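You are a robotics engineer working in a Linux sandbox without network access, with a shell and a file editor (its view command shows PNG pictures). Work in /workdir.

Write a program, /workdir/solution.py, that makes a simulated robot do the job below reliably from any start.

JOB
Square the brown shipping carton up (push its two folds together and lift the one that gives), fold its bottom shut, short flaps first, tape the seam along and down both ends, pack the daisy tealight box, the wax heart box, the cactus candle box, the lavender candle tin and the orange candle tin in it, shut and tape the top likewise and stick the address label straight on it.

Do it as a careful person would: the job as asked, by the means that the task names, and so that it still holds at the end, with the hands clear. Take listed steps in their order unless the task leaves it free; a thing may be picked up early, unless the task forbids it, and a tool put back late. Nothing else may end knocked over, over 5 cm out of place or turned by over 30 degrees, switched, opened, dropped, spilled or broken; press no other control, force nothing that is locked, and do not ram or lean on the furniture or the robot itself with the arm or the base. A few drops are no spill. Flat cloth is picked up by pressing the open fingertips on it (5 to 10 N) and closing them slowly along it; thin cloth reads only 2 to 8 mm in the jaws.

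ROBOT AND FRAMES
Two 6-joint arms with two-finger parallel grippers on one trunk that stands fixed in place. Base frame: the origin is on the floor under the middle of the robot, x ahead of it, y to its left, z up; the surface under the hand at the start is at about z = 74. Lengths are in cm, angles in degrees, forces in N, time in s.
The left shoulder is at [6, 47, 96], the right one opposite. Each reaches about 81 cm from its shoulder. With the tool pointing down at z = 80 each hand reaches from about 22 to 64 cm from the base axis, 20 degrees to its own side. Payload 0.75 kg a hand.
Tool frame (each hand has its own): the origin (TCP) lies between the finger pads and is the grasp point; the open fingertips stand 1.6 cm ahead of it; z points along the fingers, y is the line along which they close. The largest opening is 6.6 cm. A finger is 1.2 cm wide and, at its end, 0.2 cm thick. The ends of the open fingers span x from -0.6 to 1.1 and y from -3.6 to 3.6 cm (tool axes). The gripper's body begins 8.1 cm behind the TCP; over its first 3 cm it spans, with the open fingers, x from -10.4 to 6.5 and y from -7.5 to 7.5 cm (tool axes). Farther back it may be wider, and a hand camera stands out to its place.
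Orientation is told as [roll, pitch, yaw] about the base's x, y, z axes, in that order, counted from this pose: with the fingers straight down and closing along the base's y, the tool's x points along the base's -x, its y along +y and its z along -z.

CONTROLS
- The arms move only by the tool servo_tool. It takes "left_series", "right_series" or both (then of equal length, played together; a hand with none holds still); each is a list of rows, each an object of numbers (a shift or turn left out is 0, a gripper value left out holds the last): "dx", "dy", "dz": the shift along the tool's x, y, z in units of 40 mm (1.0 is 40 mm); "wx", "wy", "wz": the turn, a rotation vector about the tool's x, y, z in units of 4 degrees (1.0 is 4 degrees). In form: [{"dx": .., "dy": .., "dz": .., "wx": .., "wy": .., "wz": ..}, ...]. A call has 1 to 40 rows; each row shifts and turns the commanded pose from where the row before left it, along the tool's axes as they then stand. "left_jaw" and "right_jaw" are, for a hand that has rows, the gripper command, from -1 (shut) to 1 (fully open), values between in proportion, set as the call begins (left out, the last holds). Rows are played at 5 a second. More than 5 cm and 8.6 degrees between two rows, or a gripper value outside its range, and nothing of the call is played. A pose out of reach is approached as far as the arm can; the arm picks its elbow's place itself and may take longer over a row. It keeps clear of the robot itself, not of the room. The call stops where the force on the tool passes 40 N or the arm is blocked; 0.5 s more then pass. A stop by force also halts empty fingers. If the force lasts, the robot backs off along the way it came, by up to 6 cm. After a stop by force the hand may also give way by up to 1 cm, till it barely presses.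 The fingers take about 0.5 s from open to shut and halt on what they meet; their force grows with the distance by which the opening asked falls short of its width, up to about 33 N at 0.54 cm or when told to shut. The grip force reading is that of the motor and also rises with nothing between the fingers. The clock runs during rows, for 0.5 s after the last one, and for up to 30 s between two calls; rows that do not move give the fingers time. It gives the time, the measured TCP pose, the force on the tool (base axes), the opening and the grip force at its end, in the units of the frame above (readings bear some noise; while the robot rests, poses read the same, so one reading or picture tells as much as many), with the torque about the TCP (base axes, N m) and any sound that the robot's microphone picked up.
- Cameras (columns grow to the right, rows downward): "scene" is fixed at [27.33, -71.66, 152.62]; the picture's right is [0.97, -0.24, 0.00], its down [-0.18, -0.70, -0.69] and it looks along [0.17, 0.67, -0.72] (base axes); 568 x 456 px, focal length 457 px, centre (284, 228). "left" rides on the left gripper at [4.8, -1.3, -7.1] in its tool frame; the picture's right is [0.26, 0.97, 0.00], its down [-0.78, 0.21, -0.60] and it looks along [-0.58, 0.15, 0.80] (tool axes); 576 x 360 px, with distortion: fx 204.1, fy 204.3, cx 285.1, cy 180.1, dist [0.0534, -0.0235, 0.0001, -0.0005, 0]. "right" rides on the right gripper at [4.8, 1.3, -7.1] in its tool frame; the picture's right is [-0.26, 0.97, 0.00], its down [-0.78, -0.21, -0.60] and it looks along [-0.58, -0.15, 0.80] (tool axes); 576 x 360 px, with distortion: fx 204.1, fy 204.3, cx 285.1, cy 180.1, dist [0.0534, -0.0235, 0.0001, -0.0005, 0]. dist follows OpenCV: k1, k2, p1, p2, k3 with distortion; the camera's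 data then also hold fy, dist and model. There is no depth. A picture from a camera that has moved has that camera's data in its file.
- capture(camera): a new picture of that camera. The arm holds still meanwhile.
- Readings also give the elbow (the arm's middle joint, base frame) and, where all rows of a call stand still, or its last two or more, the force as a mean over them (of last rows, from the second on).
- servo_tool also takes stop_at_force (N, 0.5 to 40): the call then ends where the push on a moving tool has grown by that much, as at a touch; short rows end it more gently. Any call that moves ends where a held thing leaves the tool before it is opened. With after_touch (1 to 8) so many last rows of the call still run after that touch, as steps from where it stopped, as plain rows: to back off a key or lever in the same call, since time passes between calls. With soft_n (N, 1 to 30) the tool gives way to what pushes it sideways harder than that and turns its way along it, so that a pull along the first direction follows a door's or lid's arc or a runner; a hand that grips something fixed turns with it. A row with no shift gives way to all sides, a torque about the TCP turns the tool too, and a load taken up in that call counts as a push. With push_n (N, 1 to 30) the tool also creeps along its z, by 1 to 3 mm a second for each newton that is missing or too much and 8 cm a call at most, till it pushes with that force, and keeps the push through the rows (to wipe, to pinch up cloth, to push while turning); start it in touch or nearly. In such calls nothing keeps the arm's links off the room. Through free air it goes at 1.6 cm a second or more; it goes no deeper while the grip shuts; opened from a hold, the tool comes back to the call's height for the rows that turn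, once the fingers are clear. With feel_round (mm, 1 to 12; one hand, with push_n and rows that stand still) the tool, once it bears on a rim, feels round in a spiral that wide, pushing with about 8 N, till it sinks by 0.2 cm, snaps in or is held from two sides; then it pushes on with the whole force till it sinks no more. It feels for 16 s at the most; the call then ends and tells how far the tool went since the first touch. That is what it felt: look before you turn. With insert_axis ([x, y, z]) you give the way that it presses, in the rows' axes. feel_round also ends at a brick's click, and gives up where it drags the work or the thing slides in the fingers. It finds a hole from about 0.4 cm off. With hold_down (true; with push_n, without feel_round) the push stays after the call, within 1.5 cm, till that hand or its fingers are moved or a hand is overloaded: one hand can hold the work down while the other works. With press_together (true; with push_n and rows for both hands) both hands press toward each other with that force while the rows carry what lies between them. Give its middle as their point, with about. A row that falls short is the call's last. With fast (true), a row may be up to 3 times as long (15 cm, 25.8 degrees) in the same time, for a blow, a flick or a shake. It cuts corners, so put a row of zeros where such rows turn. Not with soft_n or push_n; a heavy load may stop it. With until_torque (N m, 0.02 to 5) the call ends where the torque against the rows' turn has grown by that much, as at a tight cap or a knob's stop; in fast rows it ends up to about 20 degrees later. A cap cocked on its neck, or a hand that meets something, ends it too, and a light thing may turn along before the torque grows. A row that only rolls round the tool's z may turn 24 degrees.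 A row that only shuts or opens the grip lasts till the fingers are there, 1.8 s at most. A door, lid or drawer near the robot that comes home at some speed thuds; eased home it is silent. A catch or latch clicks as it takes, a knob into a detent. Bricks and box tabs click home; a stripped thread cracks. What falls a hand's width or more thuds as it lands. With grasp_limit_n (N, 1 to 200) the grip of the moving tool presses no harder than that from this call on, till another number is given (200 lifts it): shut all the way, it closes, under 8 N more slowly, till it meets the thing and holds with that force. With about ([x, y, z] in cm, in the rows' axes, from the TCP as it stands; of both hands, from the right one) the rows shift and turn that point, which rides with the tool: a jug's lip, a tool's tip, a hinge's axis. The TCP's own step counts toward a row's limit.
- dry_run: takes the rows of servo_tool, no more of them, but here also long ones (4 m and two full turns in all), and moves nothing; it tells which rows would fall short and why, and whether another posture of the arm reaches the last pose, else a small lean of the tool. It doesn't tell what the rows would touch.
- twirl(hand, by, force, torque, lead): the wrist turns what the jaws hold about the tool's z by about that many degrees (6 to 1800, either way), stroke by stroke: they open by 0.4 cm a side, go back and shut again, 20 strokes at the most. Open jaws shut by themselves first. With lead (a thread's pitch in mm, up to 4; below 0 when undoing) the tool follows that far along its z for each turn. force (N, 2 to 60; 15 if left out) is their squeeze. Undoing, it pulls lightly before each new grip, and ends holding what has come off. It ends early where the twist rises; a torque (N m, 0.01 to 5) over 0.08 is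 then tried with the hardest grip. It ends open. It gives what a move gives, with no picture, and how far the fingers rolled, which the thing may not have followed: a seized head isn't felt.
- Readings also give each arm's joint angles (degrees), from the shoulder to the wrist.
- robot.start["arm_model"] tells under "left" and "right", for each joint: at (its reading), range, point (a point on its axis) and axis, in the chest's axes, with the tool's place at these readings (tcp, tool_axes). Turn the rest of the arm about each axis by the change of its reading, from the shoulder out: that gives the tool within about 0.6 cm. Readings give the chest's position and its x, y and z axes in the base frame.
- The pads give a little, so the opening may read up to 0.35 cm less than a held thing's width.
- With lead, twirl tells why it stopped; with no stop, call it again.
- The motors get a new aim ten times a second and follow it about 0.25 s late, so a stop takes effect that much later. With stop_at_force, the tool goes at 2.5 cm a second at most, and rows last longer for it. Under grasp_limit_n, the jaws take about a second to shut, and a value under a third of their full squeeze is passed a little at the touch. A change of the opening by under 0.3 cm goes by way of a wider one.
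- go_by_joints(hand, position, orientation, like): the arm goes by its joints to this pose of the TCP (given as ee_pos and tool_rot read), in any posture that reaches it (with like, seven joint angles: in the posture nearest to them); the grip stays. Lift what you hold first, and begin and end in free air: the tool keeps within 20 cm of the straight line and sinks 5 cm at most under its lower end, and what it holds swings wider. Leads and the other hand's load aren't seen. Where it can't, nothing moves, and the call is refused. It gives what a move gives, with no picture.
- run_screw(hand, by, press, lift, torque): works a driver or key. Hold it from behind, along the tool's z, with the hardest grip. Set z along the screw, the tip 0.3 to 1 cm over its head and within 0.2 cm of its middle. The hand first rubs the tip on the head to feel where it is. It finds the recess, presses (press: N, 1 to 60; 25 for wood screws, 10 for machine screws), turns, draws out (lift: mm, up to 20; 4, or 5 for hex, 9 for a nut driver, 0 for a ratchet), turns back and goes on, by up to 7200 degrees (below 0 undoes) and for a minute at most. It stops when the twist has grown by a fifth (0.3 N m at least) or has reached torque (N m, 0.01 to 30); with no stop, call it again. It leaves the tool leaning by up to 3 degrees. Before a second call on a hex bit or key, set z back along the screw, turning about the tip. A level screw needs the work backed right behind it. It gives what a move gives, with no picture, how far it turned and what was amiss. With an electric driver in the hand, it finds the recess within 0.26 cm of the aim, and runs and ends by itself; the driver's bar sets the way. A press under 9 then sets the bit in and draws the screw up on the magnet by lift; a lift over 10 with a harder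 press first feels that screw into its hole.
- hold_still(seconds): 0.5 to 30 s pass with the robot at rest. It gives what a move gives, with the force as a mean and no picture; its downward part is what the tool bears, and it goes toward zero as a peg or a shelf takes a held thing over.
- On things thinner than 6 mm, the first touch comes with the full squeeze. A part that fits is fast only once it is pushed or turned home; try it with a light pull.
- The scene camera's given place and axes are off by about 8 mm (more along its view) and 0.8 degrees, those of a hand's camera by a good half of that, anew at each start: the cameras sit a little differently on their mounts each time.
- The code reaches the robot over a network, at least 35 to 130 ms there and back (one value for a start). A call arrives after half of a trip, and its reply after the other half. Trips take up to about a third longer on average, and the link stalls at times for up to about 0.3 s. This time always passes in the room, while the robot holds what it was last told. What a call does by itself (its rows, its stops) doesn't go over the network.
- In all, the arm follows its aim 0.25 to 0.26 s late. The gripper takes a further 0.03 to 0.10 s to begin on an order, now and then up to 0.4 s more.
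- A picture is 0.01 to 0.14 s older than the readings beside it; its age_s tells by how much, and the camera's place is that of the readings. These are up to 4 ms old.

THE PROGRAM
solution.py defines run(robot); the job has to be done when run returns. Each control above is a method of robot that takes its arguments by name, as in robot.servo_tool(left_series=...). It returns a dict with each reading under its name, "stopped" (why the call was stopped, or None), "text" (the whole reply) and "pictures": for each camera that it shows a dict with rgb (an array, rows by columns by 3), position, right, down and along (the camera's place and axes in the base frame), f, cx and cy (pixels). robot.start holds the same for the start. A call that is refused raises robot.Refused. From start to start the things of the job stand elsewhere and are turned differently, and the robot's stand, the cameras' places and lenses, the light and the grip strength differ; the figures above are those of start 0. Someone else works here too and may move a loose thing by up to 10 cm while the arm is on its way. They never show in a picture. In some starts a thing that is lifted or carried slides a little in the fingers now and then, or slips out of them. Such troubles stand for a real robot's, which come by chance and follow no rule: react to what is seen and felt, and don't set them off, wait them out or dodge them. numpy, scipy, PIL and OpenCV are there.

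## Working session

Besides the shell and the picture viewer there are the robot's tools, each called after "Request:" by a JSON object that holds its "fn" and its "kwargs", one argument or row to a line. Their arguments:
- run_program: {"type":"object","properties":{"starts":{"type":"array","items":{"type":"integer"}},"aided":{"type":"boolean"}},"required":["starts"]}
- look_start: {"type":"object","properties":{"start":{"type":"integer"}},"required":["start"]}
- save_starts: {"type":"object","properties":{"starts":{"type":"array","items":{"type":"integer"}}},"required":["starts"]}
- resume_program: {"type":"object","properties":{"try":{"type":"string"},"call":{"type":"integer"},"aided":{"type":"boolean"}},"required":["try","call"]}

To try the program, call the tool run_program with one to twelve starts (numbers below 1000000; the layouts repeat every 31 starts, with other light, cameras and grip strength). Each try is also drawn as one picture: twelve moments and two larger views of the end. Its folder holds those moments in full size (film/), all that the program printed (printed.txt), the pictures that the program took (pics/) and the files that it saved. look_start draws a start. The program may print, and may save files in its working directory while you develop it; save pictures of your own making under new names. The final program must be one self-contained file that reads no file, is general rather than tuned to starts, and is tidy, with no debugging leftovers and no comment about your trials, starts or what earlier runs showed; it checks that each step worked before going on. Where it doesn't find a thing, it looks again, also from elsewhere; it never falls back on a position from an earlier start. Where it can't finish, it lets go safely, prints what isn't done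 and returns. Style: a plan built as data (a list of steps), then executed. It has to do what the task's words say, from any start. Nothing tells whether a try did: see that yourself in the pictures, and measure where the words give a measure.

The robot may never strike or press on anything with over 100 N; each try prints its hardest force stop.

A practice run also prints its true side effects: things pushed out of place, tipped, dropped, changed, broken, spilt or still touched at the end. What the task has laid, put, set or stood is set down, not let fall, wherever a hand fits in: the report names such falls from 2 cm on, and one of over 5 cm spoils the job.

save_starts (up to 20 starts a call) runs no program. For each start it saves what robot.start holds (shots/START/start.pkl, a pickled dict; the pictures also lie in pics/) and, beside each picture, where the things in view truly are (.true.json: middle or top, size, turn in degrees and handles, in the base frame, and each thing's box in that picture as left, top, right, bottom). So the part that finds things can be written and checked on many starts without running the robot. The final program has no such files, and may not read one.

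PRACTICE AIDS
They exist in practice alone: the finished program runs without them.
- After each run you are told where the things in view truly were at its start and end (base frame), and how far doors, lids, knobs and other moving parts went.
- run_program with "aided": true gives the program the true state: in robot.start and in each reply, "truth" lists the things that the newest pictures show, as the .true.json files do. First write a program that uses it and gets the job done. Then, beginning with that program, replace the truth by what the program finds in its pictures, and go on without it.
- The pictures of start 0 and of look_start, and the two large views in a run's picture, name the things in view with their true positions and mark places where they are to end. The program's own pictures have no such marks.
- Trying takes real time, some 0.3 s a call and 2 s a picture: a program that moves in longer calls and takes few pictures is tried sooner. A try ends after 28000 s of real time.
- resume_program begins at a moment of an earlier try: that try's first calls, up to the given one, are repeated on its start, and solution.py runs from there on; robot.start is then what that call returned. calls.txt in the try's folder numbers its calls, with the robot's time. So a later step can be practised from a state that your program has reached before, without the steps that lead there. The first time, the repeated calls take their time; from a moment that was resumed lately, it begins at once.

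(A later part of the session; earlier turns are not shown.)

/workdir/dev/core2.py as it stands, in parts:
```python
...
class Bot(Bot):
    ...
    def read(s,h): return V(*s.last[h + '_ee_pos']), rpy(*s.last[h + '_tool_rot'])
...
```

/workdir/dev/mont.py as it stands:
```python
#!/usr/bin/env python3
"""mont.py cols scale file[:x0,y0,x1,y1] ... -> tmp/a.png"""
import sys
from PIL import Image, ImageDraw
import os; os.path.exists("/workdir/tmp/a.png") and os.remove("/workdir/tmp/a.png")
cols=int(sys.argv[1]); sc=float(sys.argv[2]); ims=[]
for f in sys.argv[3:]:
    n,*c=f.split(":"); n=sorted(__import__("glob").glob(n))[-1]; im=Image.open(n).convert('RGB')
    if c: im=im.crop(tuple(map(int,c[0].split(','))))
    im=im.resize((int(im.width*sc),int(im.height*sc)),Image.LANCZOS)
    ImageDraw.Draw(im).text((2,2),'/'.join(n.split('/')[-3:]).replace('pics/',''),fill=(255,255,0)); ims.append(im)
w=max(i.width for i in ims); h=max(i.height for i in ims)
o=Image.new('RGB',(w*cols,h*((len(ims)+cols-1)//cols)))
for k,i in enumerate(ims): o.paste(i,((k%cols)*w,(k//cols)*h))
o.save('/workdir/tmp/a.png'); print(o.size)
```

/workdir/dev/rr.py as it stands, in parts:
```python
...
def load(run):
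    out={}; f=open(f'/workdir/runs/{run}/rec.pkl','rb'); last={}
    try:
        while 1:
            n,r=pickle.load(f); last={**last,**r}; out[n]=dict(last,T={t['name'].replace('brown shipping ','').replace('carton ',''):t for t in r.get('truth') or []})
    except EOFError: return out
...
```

```bash
cd /workdir && cat src/d_things.py src/e_vision.py
```

```text
# ---------------------------------------------------------------------------------------------------------------------
# The things of the job
# ---------------------------------------------------------------------------------------------------------------------

CARD, FLAP = 0.35, 8.5
HALF_LENGTH, HALF_WIDTH = 12.0, 8.5  # inside the carton
SHORT_HINGE, LONG_HINGE = 4.7, 5.05  # half the heights of the walls
END, TOP = HALF_LENGTH + CARD, LONG_HINGE + CARD / 2
FLOOR = 0.65  # the height of the carton's floor above the table
STRAIGHT, CLOSED = (0, 0, 0, 0), (90, 90, 90, 90)
SET = 0.6  # creases spring back to this share of the farthest that they have been bent
TABLE_TOP = Block(Pose((0, 0, TABLE - 50)), (200, 200, 50))
PLATFORM = Block(Pose((0, 0, 70)), (20, 70, 13.3))


@dataclass(frozen=True)
class Tint:
    """A colour: its hues, and the saturations at which it begins, is full and ends.

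    Like all paints, it gives for each pixel of a view how much of that pixel it covers.
    """
    hues: tuple
    faintest: float
    full: float
    deepest: float = 1.1

    def __call__(self, view):
        fits = (((view.hue - self.hues[0]) % 360 < self.hues[1] - self.hues[0])
                & (view.saturation < self.deepest) & (view.value > 0.2))
        return fits * np.clip((view.saturation - self.faintest) / (self.full - self.faintest), 0, 1)


@dataclass(frozen=True)
class Filled:
    """A paint together with the print and labels that it surrounds."""
    paint: object

    def __call__(self, view):
        share = np.float32(self.paint(view))
        patches = np.uint8(cv2.GaussianBlur(share, (0, 0), 0.8) > 0.55)
        groups = cv2.connectedComponents(cv2.dilate(patches, np.ones((9, 9))))[1][patches > 0]
        pixels = np.int32(np.argwhere(patches)[:, ::-1])
        for group in np.flatnonzero(np.bincount(groups) > 20):
            cv2.fillConvexPoly(share, cv2.convexHull(pixels[groups == group]), 1)
        return share


def slate(view):
    return view.bluish * np.clip((0.7 - view.value) / 0.3, 0, 1) * (view.saturation < 0.3)


def paper(view):
    share = np.clip((view.value - 0.45) / 0.4, 0, 1) * np.clip((0.3 - view.saturation) / 0.2, 0, 1)
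    return cv2.morphologyEx(share, cv2.MORPH_CLOSE, np.ones((5, 5)))


def orange(view):
    """Deeper than the card's brown, or paled by glare close to where it is."""
    deep = np.float32(Tint((15, 38), 0.47, 0.55)(view))
    glare = (view.value > 0.85) & (cv2.dilate(deep, np.ones((25, 25))) > 0.9)
    return np.maximum(deep, glare * Tint((15, 30.5), 0.1, 0.2)(view))


CARD_BROWN = Tint((28.5, 42), 0.12, 0.31, 0.58)
TAPE_BROWN = Tint((18, 40), 0.52, 0.62)
GUN_RED = Tint((-14, 14), 0.19, 0.5)


def cuboid(length, width, height, middle=(0, 0, 0)):
    return [Block(Pose(middle), (length / 2, width / 2, height / 2))]


def drum(radius, height, middle=(0, 0, 0)):
    half = (radius * cos(7), radius * sin(15), height / 2)
    return [Block(level(*middle, yaw), half) for yaw in range(0, 180, 30)]


@dataclass(eq=False)
class Thing:
    """A rigid thing: its painted parts and its bulk in its own frame, the yaws it may have, and where it is."""
    name: str
    parts: list
    bulk: list
    height: float
    yaws: range
    pose: Pose = None

    def blocks(self):
        return placed(self.bulk, self.pose) if self.pose else []


def box(name, size, paint):
    yaws = range(0, 90 if size[0] == size[1] else 180, 15)
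    return Thing(name, [(cuboid(*size), Filled(paint))], cuboid(*size), size[2] / 2, yaws)


def tin(name, paint):
    parts = [(drum(2.5, 3.8), Filled(paint)), (drum(2.45, 0.1, (0, 0, 1.85)), Filled(paint))]
    return Thing(name, parts, drum(2.7, 3.8), 1.9, range(1))


def goods():
    return [box("daisy tealight box", (9, 4.6, 2.4), Tint((43, 66), 0.12, 0.33)),
            box("wax heart box", (7.5, 5, 2.6), Tint((-48, -14), 0.08, 0.22)),
            box("cactus candle box", (5.2, 5.2, 4), Tint((95, 150), 0.09, 0.26)),
            tin("lavender candle tin", Tint((248, 290), 0.1, 0.27)),
            tin("orange candle tin", orange)]


def tape_gun():
    """Lying, with x along the handle toward the head and the origin in the middle of the handle."""
    parts = [(cuboid(12.5, 1.8, 3.1, (0.6, 0, 0.2)), GUN_RED), (drum(3.55, 0.2, (13.05, 2.7, 2.75)), GUN_RED)]
    bulk = cuboid(14, 2.2, 4, (1, 0, 0)) + cuboid(11, 11, 5.8, (13.2, 2.55, 0)) + cuboid(8, 5, 5.8, (21, -2.2, 0))
    return Thing("tape gun", parts, bulk, 2.9, range(0, 360, 6))


def address_label():
    return Thing("address label", [(cuboid(11.4, 7.6, 0.02), paper)], cuboid(11.4, 7.6, 0.1), 0, range(0, 180, 6))


def label_feeder():
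    """With the origin in the middle of the label, whose end at -x stands free."""
    body, label = cuboid(10.7, 11.8, 7.4, (3, 0, -3.8)), address_label()
    return Thing("label feeder", [(body, Filled(slate)), *label.parts], body + label.bulk, 7.5, range(-60, 61, 10))


@dataclass(eq=False)
class Carton:
    """The carton. Its x runs along the long walls, and its z along the tube toward the end that is being worked on.

    Flaps are listed in the order of their walls: +x, -x, +y, -y. Their angles count inward from straight.
    """
    pose: Pose
    skew: float = 0.0
    upper: tuple = STRAIGHT
    lower: tuple = STRAIGHT
    taped: bool = False

    @property
    def standing(self):
        return self.pose.R[2, 2] > 0.5

    @property
    def flat(self):
        return self.skew > 80

    def wall(self, index):
        """The frame of a wall, with x outward and z along the tube."""
        side = SIDES[index % 2]
        if index < 2:
            inner = level(side * HALF_LENGTH, 0, 0, 90 - 90 * side - self.skew)
        else:
            inner = level(side * HALF_WIDTH * sin(self.skew), side * HALF_WIDTH * cos(self.skew), 0, 90 * side)
        return self.pose @ Pose(inner(CARD / 2, 0, 0), inner.R)

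    def flap(self, index, end=1):
        """The frame of a flap, at the middle of its crease, with x outward and z toward its free edge."""
        hinge = Pose((0, 0, end * (SHORT_HINGE if index < 2 else LONG_HINGE)), turn(X, 90 - 90 * end))
        return self.wall(index) @ hinge @ Pose(R=turn(Y, -(self.upper if end > 0 else self.lower)[index]))

    def blocks(self):
        widths, heights = (8.5, 8.5, 12, 12), (SHORT_HINGE, SHORT_HINGE, LONG_HINGE, LONG_HINGE)
        walls = [Block(self.wall(i), (CARD / 2, widths[i], heights[i])) for i in range(4)]
        return walls + [Block(self.flap(i, end) @ Pose((0, 0, FLAP / 2)), (CARD / 2, widths[i] - CARD, FLAP / 2))
                        for end in SIDES for i in range(4)]

    def surrounds(self, points):
        return self.standing & (np.abs(self.pose.local(points))[..., :2] < (HALF_LENGTH, HALF_WIDTH)).all(-1)

    def at(self, pose, **changes):
        return replace(self, pose=pose, **changes)

    def rolled(self, angle):
        """The carton, with only its upper end shut, lying in the same place on another side."""
        middle = Pose((0, 0, -FLAP / 2))
        return self.at(self.pose @ middle @ Pose(R=turn(X, angle)) @ middle.inverse()).resting()

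    def released(self):
        """The same carton once no hand holds its long flaps down."""
        return self if self.taped else replace(self, upper=(*self.upper[:2], *np.minimum(self.upper[2:], SET * 90)))

    def bottom(self):
        return min(panel.pose.p[2] - np.abs(panel.pose.R[2]) @ panel.half for panel in self.blocks())

    def resting(self, gap=0.0):
        """The same carton raised or lowered so that it is a gap above the table."""
        return self.at(self.pose.shifted((TABLE + gap - self.bottom()) * Z))


# ---------------------------------------------------------------------------------------------------------------------
# Seeing
# ---------------------------------------------------------------------------------------------------------------------

class Eye:
    """A camera, with what has been learned about how it sits on its mount and about its colour cast."""

    def __init__(self, name, arm=None):
        self.name, self.arm = name, arm
        self.mount_error = Pose()
        self.casts = []


class View:
    """One picture, white-balanced on its brightest parts."""

    def __init__(self, eye, picture, reading):
        self.eye = eye
        self.focal = vec(picture["f"], picture.get("fy", picture["f"]))
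        self.centre = vec(picture["cx"], picture["cy"]) - 0.5
        self.distortion = picture.get("dist", (0, 0))[:2]
        self.mount = Pose(picture["position"], axes_along(vec(*picture["along"]), vec(*picture["down"])))
        if eye.arm:
            self.joints = np.delete(reading[f"{eye.name}_joint angles"], 2)
            self.mount = Arm(eye.name).pose_at(self.joints).inverse() @ self.mount
        rgb = cv2.GaussianBlur(np.float32(picture["rgb"]), (0, 0), 0.7)
        some = rgb[::4, ::4].reshape(-1, 3)
        ranked = some[np.argsort(some.min(1))]
        white = np.median(ranked[int(0.86 * len(some)):int(0.96 * len(some))], 0) + 1
        eye.casts.append(white / white.mean())
        rgb /= np.median(eye.casts, 0) * max(white.mean(), 150)
        self.hue, self.saturation, self.value = cv2.split(cv2.cvtColor(rgb, cv2.COLOR_RGB2HSV))
        dark = np.float32(self.value < 0.48)
        blueness = cv2.blur((rgb[..., 2] - rgb[..., 0]) * dark, (7, 7)) / (cv2.blur(self.value * dark, (7, 7)) + 0.02)
        self.bluish = cv2.dilate(np.uint8(blueness > 0.06), np.ones((5, 5)))
        dull = np.uint8(dark * (cv2.blur(self.saturation * self.value, (3, 3)) < 0.04) * (1 - self.bluish))
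        self.hidden = cv2.dilate(cv2.morphologyEx(dull, cv2.MORPH_OPEN, np.ones((4, 4))), np.ones((5, 5)))
        self.painted, self.screens = {}, []

    def past(self, screens):
        """The same view, taking what lies behind some blocks as hidden."""
        view = copy.copy(self)
        view.screens = screens
        return view

    def in_sight(self, points):
        eye = self.pose.p
        return ~np.any([block.pierced(eye, points, 0.98) for block in self.screens], 0)

    @property
    def pose(self):
        arm = self.eye.arm
        carrier = arm.pose_at(self.joints + arm.zero_error) if arm else Pose()
        return carrier @ self.mount @ self.eye.mount_error

    def project(self, points):
        seen = self.pose.local(points)
        flat = seen[..., :2] / np.maximum(seen[..., 2:], 0.01)
        squared = np.minimum((flat ** 2).sum(-1, keepdims=True), 3.2)
        return self.centre + self.focal * flat * (1 + self.distortion[0] * squared + self.distortion[1] * squared ** 2)

    def share_of(self, paint):
        if paint not in self.painted:
            self.painted[paint] = cv2.GaussianBlur(np.float32(paint(self)), (0, 0), 0.8)
        return self.painted[paint]

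    def votes(self, paint, points):
        """1 where points show in a colour, -1 where they do not, 0 where they are hidden or out of the picture."""
        share = self.share_of(paint)
        ballot = np.where(self.hidden & (share < 0.5), 0, 2 * share - 1)
        return sample(ballot, self.project(points), order=0) * self.in_sight(points)


def sample(image, pixels, order=1, outside=0):
    return map_coordinates(image, [pixels[..., 1], pixels[..., 0]], order=order, cval=outside)


def core_of(blocks):
    """A few points spread through the inside of blocks."""
    return np.concatenate([block.pose(lattice(*((-0.8, 0, 0.8) if half > 1.7 else (0,) for half in block.half))
                                      * block.half) for block in blocks])


def search(views, parts, spots, yaws):
    """The pose, out of all spots and yaws, at which the parts of a thing show best in their colours."""
    promise = sum(view.votes(parts[0][1], spots) for view in views)
    spots = spots[(promise > 0) | (np.arange(len(spots)) == promise.argmax())]
    scores = np.zeros((len(yaws), len(spots)))
    for blocks, paint in parts:
        points = core_of(blocks)
        for view in views:
            for score, yaw in zip(scores, yaws):
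                score += view.votes(paint, spots[:, None] + points @ turn(Z, yaw).T).mean(1)
    yaw, spot = np.unravel_index(scores.argmax(), scores.shape)
    return level(*spots[spot], yaws[yaw])


@functools.lru_cache(maxsize=None)
def edge_marks(half):
    """Points along the edges of a block, and the directions of these edges."""
    points, directions = [], []
    for axis in np.flatnonzero(np.array(half) > 0.5):
        count = int(np.clip(3 * half[axis], 2, 14))
        ticks = [np.linspace(-1, 1, 2 * count + 1)[1::2] if other == axis else SIDES for other in range(3)]
        points.append(lattice(*ticks) * half)
        directions.append(np.tile(np.eye(3)[axis], (4 * count, 1)))
    return np.concatenate(points), np.concatenate(directions)


def marks_on(blocks):
    return np.concatenate([block.pose(edge_marks(block.half)[0]) for block in blocks])


class Outline:
    """The marks on the outline of some blocks in a view, each matched with the nearby edge of their colour."""

    def __init__(self, view, blocks, paint, reach):
        self.view, camera = view, view.pose
        points = marks_on(blocks)
        directions = np.concatenate([edge_marks(block.half)[1] @ block.pose.R.T for block in blocks])
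        across = unit(np.cross(directions, points - camera.p))
        probes = points + vec(-0.6, -0.03, 0.03, 0.6)[:, None, None] * across
        covered = np.any([block.pierced(camera.p, probes) for block in blocks], 0)
        outward = 1.0 * (covered[1] & ~covered[2:].any(0)) - (covered[2] & ~covered[:2].any(0))
        pixels = view.project(points)
        index = np.flatnonzero((outward != 0) & (sample(view.hidden, pixels, 0, 1) == 0) & view.in_sight(points))
        points, pixels = points[index], pixels[index]
        normals = unit((view.project(points + 0.01 * directions[index]) - pixels)[:, ::-1] * (1, -1))
        scales = ((view.project(points + 0.01 * (outward[:, None] * across)[index]) - pixels) * normals).sum(1) * 100
        normals, scales = normals * np.sign(scales)[:, None], np.abs(scales)
        steps = np.linspace(-1, 1, 41) * np.maximum(reach * scales, 3)[:, None]
        line = pixels[:, None] + steps[..., None] * normals[:, None]
        blur = (np.maximum(steps[:, -1] / 12, 1.8)[:, None] * normals)[:, None]
        drop = sample(view.share_of(paint), line - blur) - sample(view.share_of(paint), line + blur)
        drop *= sample(view.hidden, line + blur, 0, 1) == 0
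        best = (drop * (1 - 0.4 * np.abs(np.linspace(-1, 1, 41)))).argmax(1)
        peak = np.maximum(drop - 0.3, 0) * (np.abs(steps - steps[np.arange(len(best)), best, None])
                                            <= np.maximum(steps[:, -1:] / 8, 3))
        found = peak.max(1, initial=0) > 0.1
        edges = (line * peak[..., None]).sum(1)[found] / peak.sum(1)[found, None]
        self.expected = len(index)
        self.index, self.edges, self.gauge = index[found], edges, (normals / scales[:, None])[found]

    def misfit(self, marks):
        return ((self.view.project(marks[self.index]) - self.edges) * self.gauge).sum(1)


def refine(views, model, spread, reaches=(2, 1.2, 0.7, 0.5)):
    """Fit outlines to the pictures. model(x) gives painted parts; x is thought to lie within about spread of zero.

    Returns x, its remaining uncertainty, and the share of the visible outline that was found where it should be.
    """
    x, spread = np.zeros(len(spread)), vec(*spread)
    for reach in reaches:
        outlines = [[Outline(view, blocks, paint, reach) for view in views] for blocks, paint in model(x * spread)]

        def misfit(guess):
            marks = [marks_on(blocks) for blocks, _ in model(guess * spread)]
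            return np.concatenate([outline.misfit(points) for part, points in zip(outlines, marks) for outline in part])

        errors = misfit(x)
        slopes = np.array([(misfit(x + 0.01 * nudge) - errors) * 100 for nudge in np.eye(len(x))]).T
        step = np.zeros(len(x))
        for tolerance in reach * vec(1, 0.6, 0.4, 0.3, 0.3):
            weighted = slopes.T / (1 + ((errors + slopes @ step) / tolerance) ** 2) ** 2 / 0.3 ** 2
            certainty = weighted @ slopes + np.eye(len(x))
            step = -np.linalg.solve(certainty, weighted @ errors + x)
        x = x + step
    matched = (np.abs(misfit(x)) < 0.35).sum() / max(sum(outline.expected for part in outlines for outline in part), 12)
    return x * spread, np.sqrt(np.diag(np.linalg.inv(certainty))) * spread, matched


def nudged(pose, x):
    """A pose shifted on the table by x[0] and x[1] and turned by x[2]."""
    return Pose(pose.p + (x[0], x[1], 0), turn(Z, x[2]) @ pose.R)


def around(point, span, step=1.2):
    ticks = np.arange(-span, span + 0.01, step)
    return point + lattice(ticks, ticks, (0,))


def find_thing(views, thing, spots):
    """The pose of a thing that stands near one of the spots, or None."""
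    rough = search(views, thing.parts, spots, thing.yaws)
    x, doubt, matched = refine(views, lambda x: [(placed(blocks, nudged(rough, x)), paint) for blocks, paint in thing.parts],
                               (2, 2, 15 * (len(thing.yaws) > 1)))
    pose = nudged(rough, x)
    votes = [np.array([view.votes(paint, pose(core_of(blocks))) for view in views]) for blocks, paint in thing.parts]
    shown = np.mean([(part > 0).any(0).sum() / max(part.any(0).sum(), 0.6 * part.shape[1]) for part in votes])
    log('   find', thing.name[:6], pose.p[:2].round(1), round(pose.yaw), doubt, round(matched, 2), round(shown, 2))
    return pose if matched > 0.45 and doubt[:2].max() < 0.35 and shown > 0.7 else None


def fit_carton(views, carton, span):
    """How well a carton shows within a span of where it is expected, and its place, skew and flaps there."""
    pose = carton.pose
    if span:
        parts = [(carton.at(Pose(R=pose.R)).blocks(), CARD_BROWN)]
        pose = search(views, parts, around(pose.p, span, 1.5), range(-30, 31, 6)) @ Pose(R=pose.R)
    loose = max(carton.upper + carton.lower) < 60

    def shaped(x):
        return carton.at(nudged(pose, x), skew=carton.skew + x[3], upper=tuple(carton.upper + x[4:])).resting()

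    flaps = [carton.standing * (2 if angle > 85 else 5) for angle in carton.upper]
    x, doubt, matched = refine(views, lambda x: [(shaped(x).blocks(), CARD_BROWN)],
                               (2, 2, 6, 10 * (loose and carton.skew < 85), *flaps), (3, 2, 1.2, 0.7, 0.5))
    log('   carton', span, shaped(x).pose.p[:2].round(1), round(shaped(x).pose.yaw), round(shaped(x).skew), np.round(shaped(x).upper), doubt[:2].max().round(2), round(matched, 2))
    return matched * (doubt[:2].max() < 0.3 and doubt[2] < 1.5), shaped(x)


def other_shapes(carton):
    """How else the empty carton may have come to lie or stand."""
    if max(carton.upper + carton.lower) > 20:
        return [carton.rolled(90)] if carton.taped and carton.lower == STRAIGHT else []
    heading = level(*carton.pose.p, carton.pose.yaw)
    return [Carton(heading @ Pose(R=turn(X, roll)), skew).resting()
            for roll, skews in ((-90, (88, 72, 50, 25, 0)), (0, (22, 0))) for skew in skews]


def find_carton(views, carton):
    """The carton as the views show it, or None. If it is not as expected, other places and shapes are tried."""
    fits = [fit_carton(views, carton, 0)]
    if fits[0][0] < 0.7:
        fits += [fit_carton(views, shape, 15) for shape in (carton, *other_shapes(carton))]
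    matched, found = max(fits, key=lambda fit: fit[0])
    return found if matched > 0.55 else None


def find_table_edge(views, axis, inward, along):
    """Of the ticks that run inward on an axis, the one at which the bright table top begins, all along the edge."""
    points = inward[:, None, None] * axis + along[:, None] * (X + Y - axis) + TABLE * Z
    rise = np.diff([sample(view.share_of(paper), view.project(points), outside=np.nan) for view in views], axis=1)
    return inward[np.convolve(np.nansum(np.maximum(rise, 0), (0, 2)), np.ones(3), "same").argmax()]


def find_front_edge(view):
    return find_table_edge([view], X, np.arange(12, 42, 0.25), np.arange(-45, 20, 1.5))


def calibrate(eyes, views, carton):
    """Fit the errors of cameras and arms so that all views agree on the carton; returns it and the share matched."""
    panels = carton.at(Pose(R=carton.pose.R)).blocks()
    spread = [3, 3, 5]
    for eye in eyes:
        spread += [0.45] * 3 + [0.4] * 3 + [0.8, 0.5, 0.5, 3, 3, 3, 0.8, 0.8, 0.3] if eye.arm else [0.8, 0.8, 1.2] + [0.8] * 3

    def model(x):
        rest = x[3:]
        for eye in eyes:
            eye.mount_error, rest = Pose(rest[:3], from_rotvec(rest[3:6])), rest[6:]
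            if eye.arm:
                eye.arm.zero_error, eye.arm.base_error, rest = rest[:6], rest[6:9], rest[9:]
        return [(placed(panels, nudged(Pose(carton.pose.p), x)), CARD_BROWN)]

    x, _, matched = refine(views, model, spread, (4, 3, 2, 1.2, 0.7, 0.5))
    return carton.at(nudged(carton.pose, x)), matched
```

```bash
cd /workdir && python3 - <<'E'
exec(open('/workdir/dev/rr.py').read())
R=load('084_start85')
for n in list(range(279,346)):
    T=R[n]['T']
    o=''
    for k in ('daisy tealight box','label feeder','address label'):
        if k in T: o+=f" {k[:7]} {np.round(T[k]['centre'],1)} {T[k]['yaw']} t{T[k]['tilt']}"
    if o!=globals().get('last'): print(n,o)
    last=o
print(R[336]['T'].keys())
print(R[336]['T'].get('label feeder'))
E
python3 dev/mont.py 2 1 runs/084_start85/{c331_r,c336_s,c339_s,c342_s}.png
```

```text
279  daisy t [36.8 13.9 75.2] 90.0 t0 label f [51.7  7.5 77.7] -90.0 t0 address [49.1  7.5 81.5] -90.0 t0
280  daisy t [36.9 13.9 75.2] 90.0 t0 label f [51.7  7.5 77.7] -90.0 t0 address [49.1  7.5 81.5] -90.0 t0
281  daisy t [37.1 13.7 82.9] 90.0 t1 label f [51.7  7.5 77.7] -90.0 t0 address [49.1  7.5 81.5] -90.0 t0
282  daisy t [38.6  2.2 81.4] -135.0 t1 label f [51.7  7.5 77.7] -90.0 t0 address [49.1  7.5 81.5] -90.0 t0
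283  daisy t [41.4  4.5 75.4] -134.0 t3 label f [51.7  7.5 77.7] -90.0 t0 address [49.1  7.5 81.5] -90.0 t0
284  daisy t [41.4  4.5 75.2] -134.0 t0 label f [51.7  7.4 77.7] -90.0 t0 address [49.1  7.4 81.5] -90.0 t0
286  daisy t [41.4  4.5 75.2] -134.0 t0 address [49.1  7.4 81.5] -90.0 t0
287  daisy t [41.4  4.5 75.2] -134.0 t0 label f [51.7  7.4 77.7] -90.0 t0 address [49.1  7.4 81.5] -90.0 t0
292  daisy t [41.4  4.5 75.2] -134.0 t0 address [49.1  7.4 81.5] -90.0 t0
301  daisy t [41.4  4.5 75.2] -134.0 t0 label f [51.7  7.4 77.7] -90.0 t0 address [49.1  7.4 81.5] -90.0 t0
305  daisy t [41.4  4.5 75.2] -134.0 t0 address [49.1  7.4 81.5] -90.0 t0
306  daisy t [41.4  4.5 75.2] -134.0 t0 label f [51.7  7.4 77.7] -90.0 t0 address [49.1  7.4 81.5] -90.0 t0
308  daisy t [41.4  4.5 75.2] -134.0 t0 label f [51.7  7.4 77.7] -90.0 t0 address [49.1  7.4 81.7] -90.0 t0
309  daisy t [41.4  4.5 75.2] -134.0 t0 label f [51.7  7.4 77.7] -90.0 t0 address [49.1  7.4 81.6] -90.0 t0
311  daisy t [41.4  4.5 75.2] -134.0 t0 address [49.1  7.4 81.6] -90.0 t0
319  daisy t [41.4  4.5 75.2] -134.0 t0 label f [51.7  7.4 77.7] -90.0 t0 address [49.1  7.4 81.6] -90.0 t0
320  daisy t [41.4  4.5 75.2] -134.0 t0 address [49.1  7.4 81.6] -90.0 t0
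321  daisy t [41.4  4.5 75.2] -134.0 t0 label f [51.7  7.4 77.7] -90.0 t0 address [49.1  7.4 81.6] -90.0 t0
325  daisy t [41.4  4.5 75.2] -134.0 t0 address [49.1  7.4 81.6] -90.0 t0
326  daisy t [41.4  4.5 75.2] -134.0 t0 label f [51.7  7.4 77.7] -90.0 t0 address [49.1  7.4 81.6] -90.0 t0
333  daisy t [41.3  4.5 75.2] -134.0 t0 label f [51.7  7.4 77.7] -90.0 t0 address [49.1  7.4 81.6] -90.0 t0
334  daisy t [41.1  4.3 80.4] -134.0 t6 label f [51.7  7.4 77.7] -90.0 t0 address [49.1  7.4 81.5] -90.0 t0
335  daisy t [42.3  4.5 80.8] -131.0 t14 label f [52.3  7.8 77.7] -92.0 t0 address [49.7  7.8 81.7] -92.0 t0
337  daisy t [41.7  4.4 82.8] -131.0 t28 label f [52.3  7.8 77.7] -92.0 t0 address [49.8  7.8 82.5] -92.0 t0
338  daisy t [41.9  4.2 85.8] -131.0 t29 label f [52.3  7.8 77.7] -92.0 t0 address [50.9  7.8 83.4] -92.0 t0
339  daisy t [41.9  4.2 85.8] -131.0 t29 label f [52.3  7.8 77.7] -92.0 t0 address [51.   7.8 83.4] -92.0 t0
340  daisy t [42.6  4.4 83.9] -135.0 t15 label f [52.3  7.8 77.7] -92.0 t0 address [49.7  7.8 81.5] -92.0 t0
341  daisy t [42.4  6.  82.6] -135.0 t4 label f [52.3  7.8 77.7] -92.0 t0 address [49.7  7.8 81.5] -92.0 t0
343  daisy t [42.4  5.9 82.7] -135.0 t4 label f [52.3  7.8 77.7] -92.0 t0 address [49.7  7.8 81.5] -92.0 t0
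344  daisy t [ 37.  -25.8 105.4] -138.0 t25 address [49.7  7.8 81.5] -92.0 t0
dict_keys(['carton', 'daisy tealight box', 'inside', 'wax heart box', 'cactus candle box', 'lavender candle tin', 'orange candle tin', 'address label', 'label feeder', 'left wall', 'left top flap', 'left bottom flap', 'front top flap', 'front bottom flap', 'back bottom flap', 'back wall'])
{'name': 'label feeder', 'centre': [52.3, 7.8, 77.7], 'size': [12.0, 11.8, 7.5], 'yaw': -92.0, 'tilt': 0, 'foot_top_z': [74.0, 81.5]}
(1152, 912)
```

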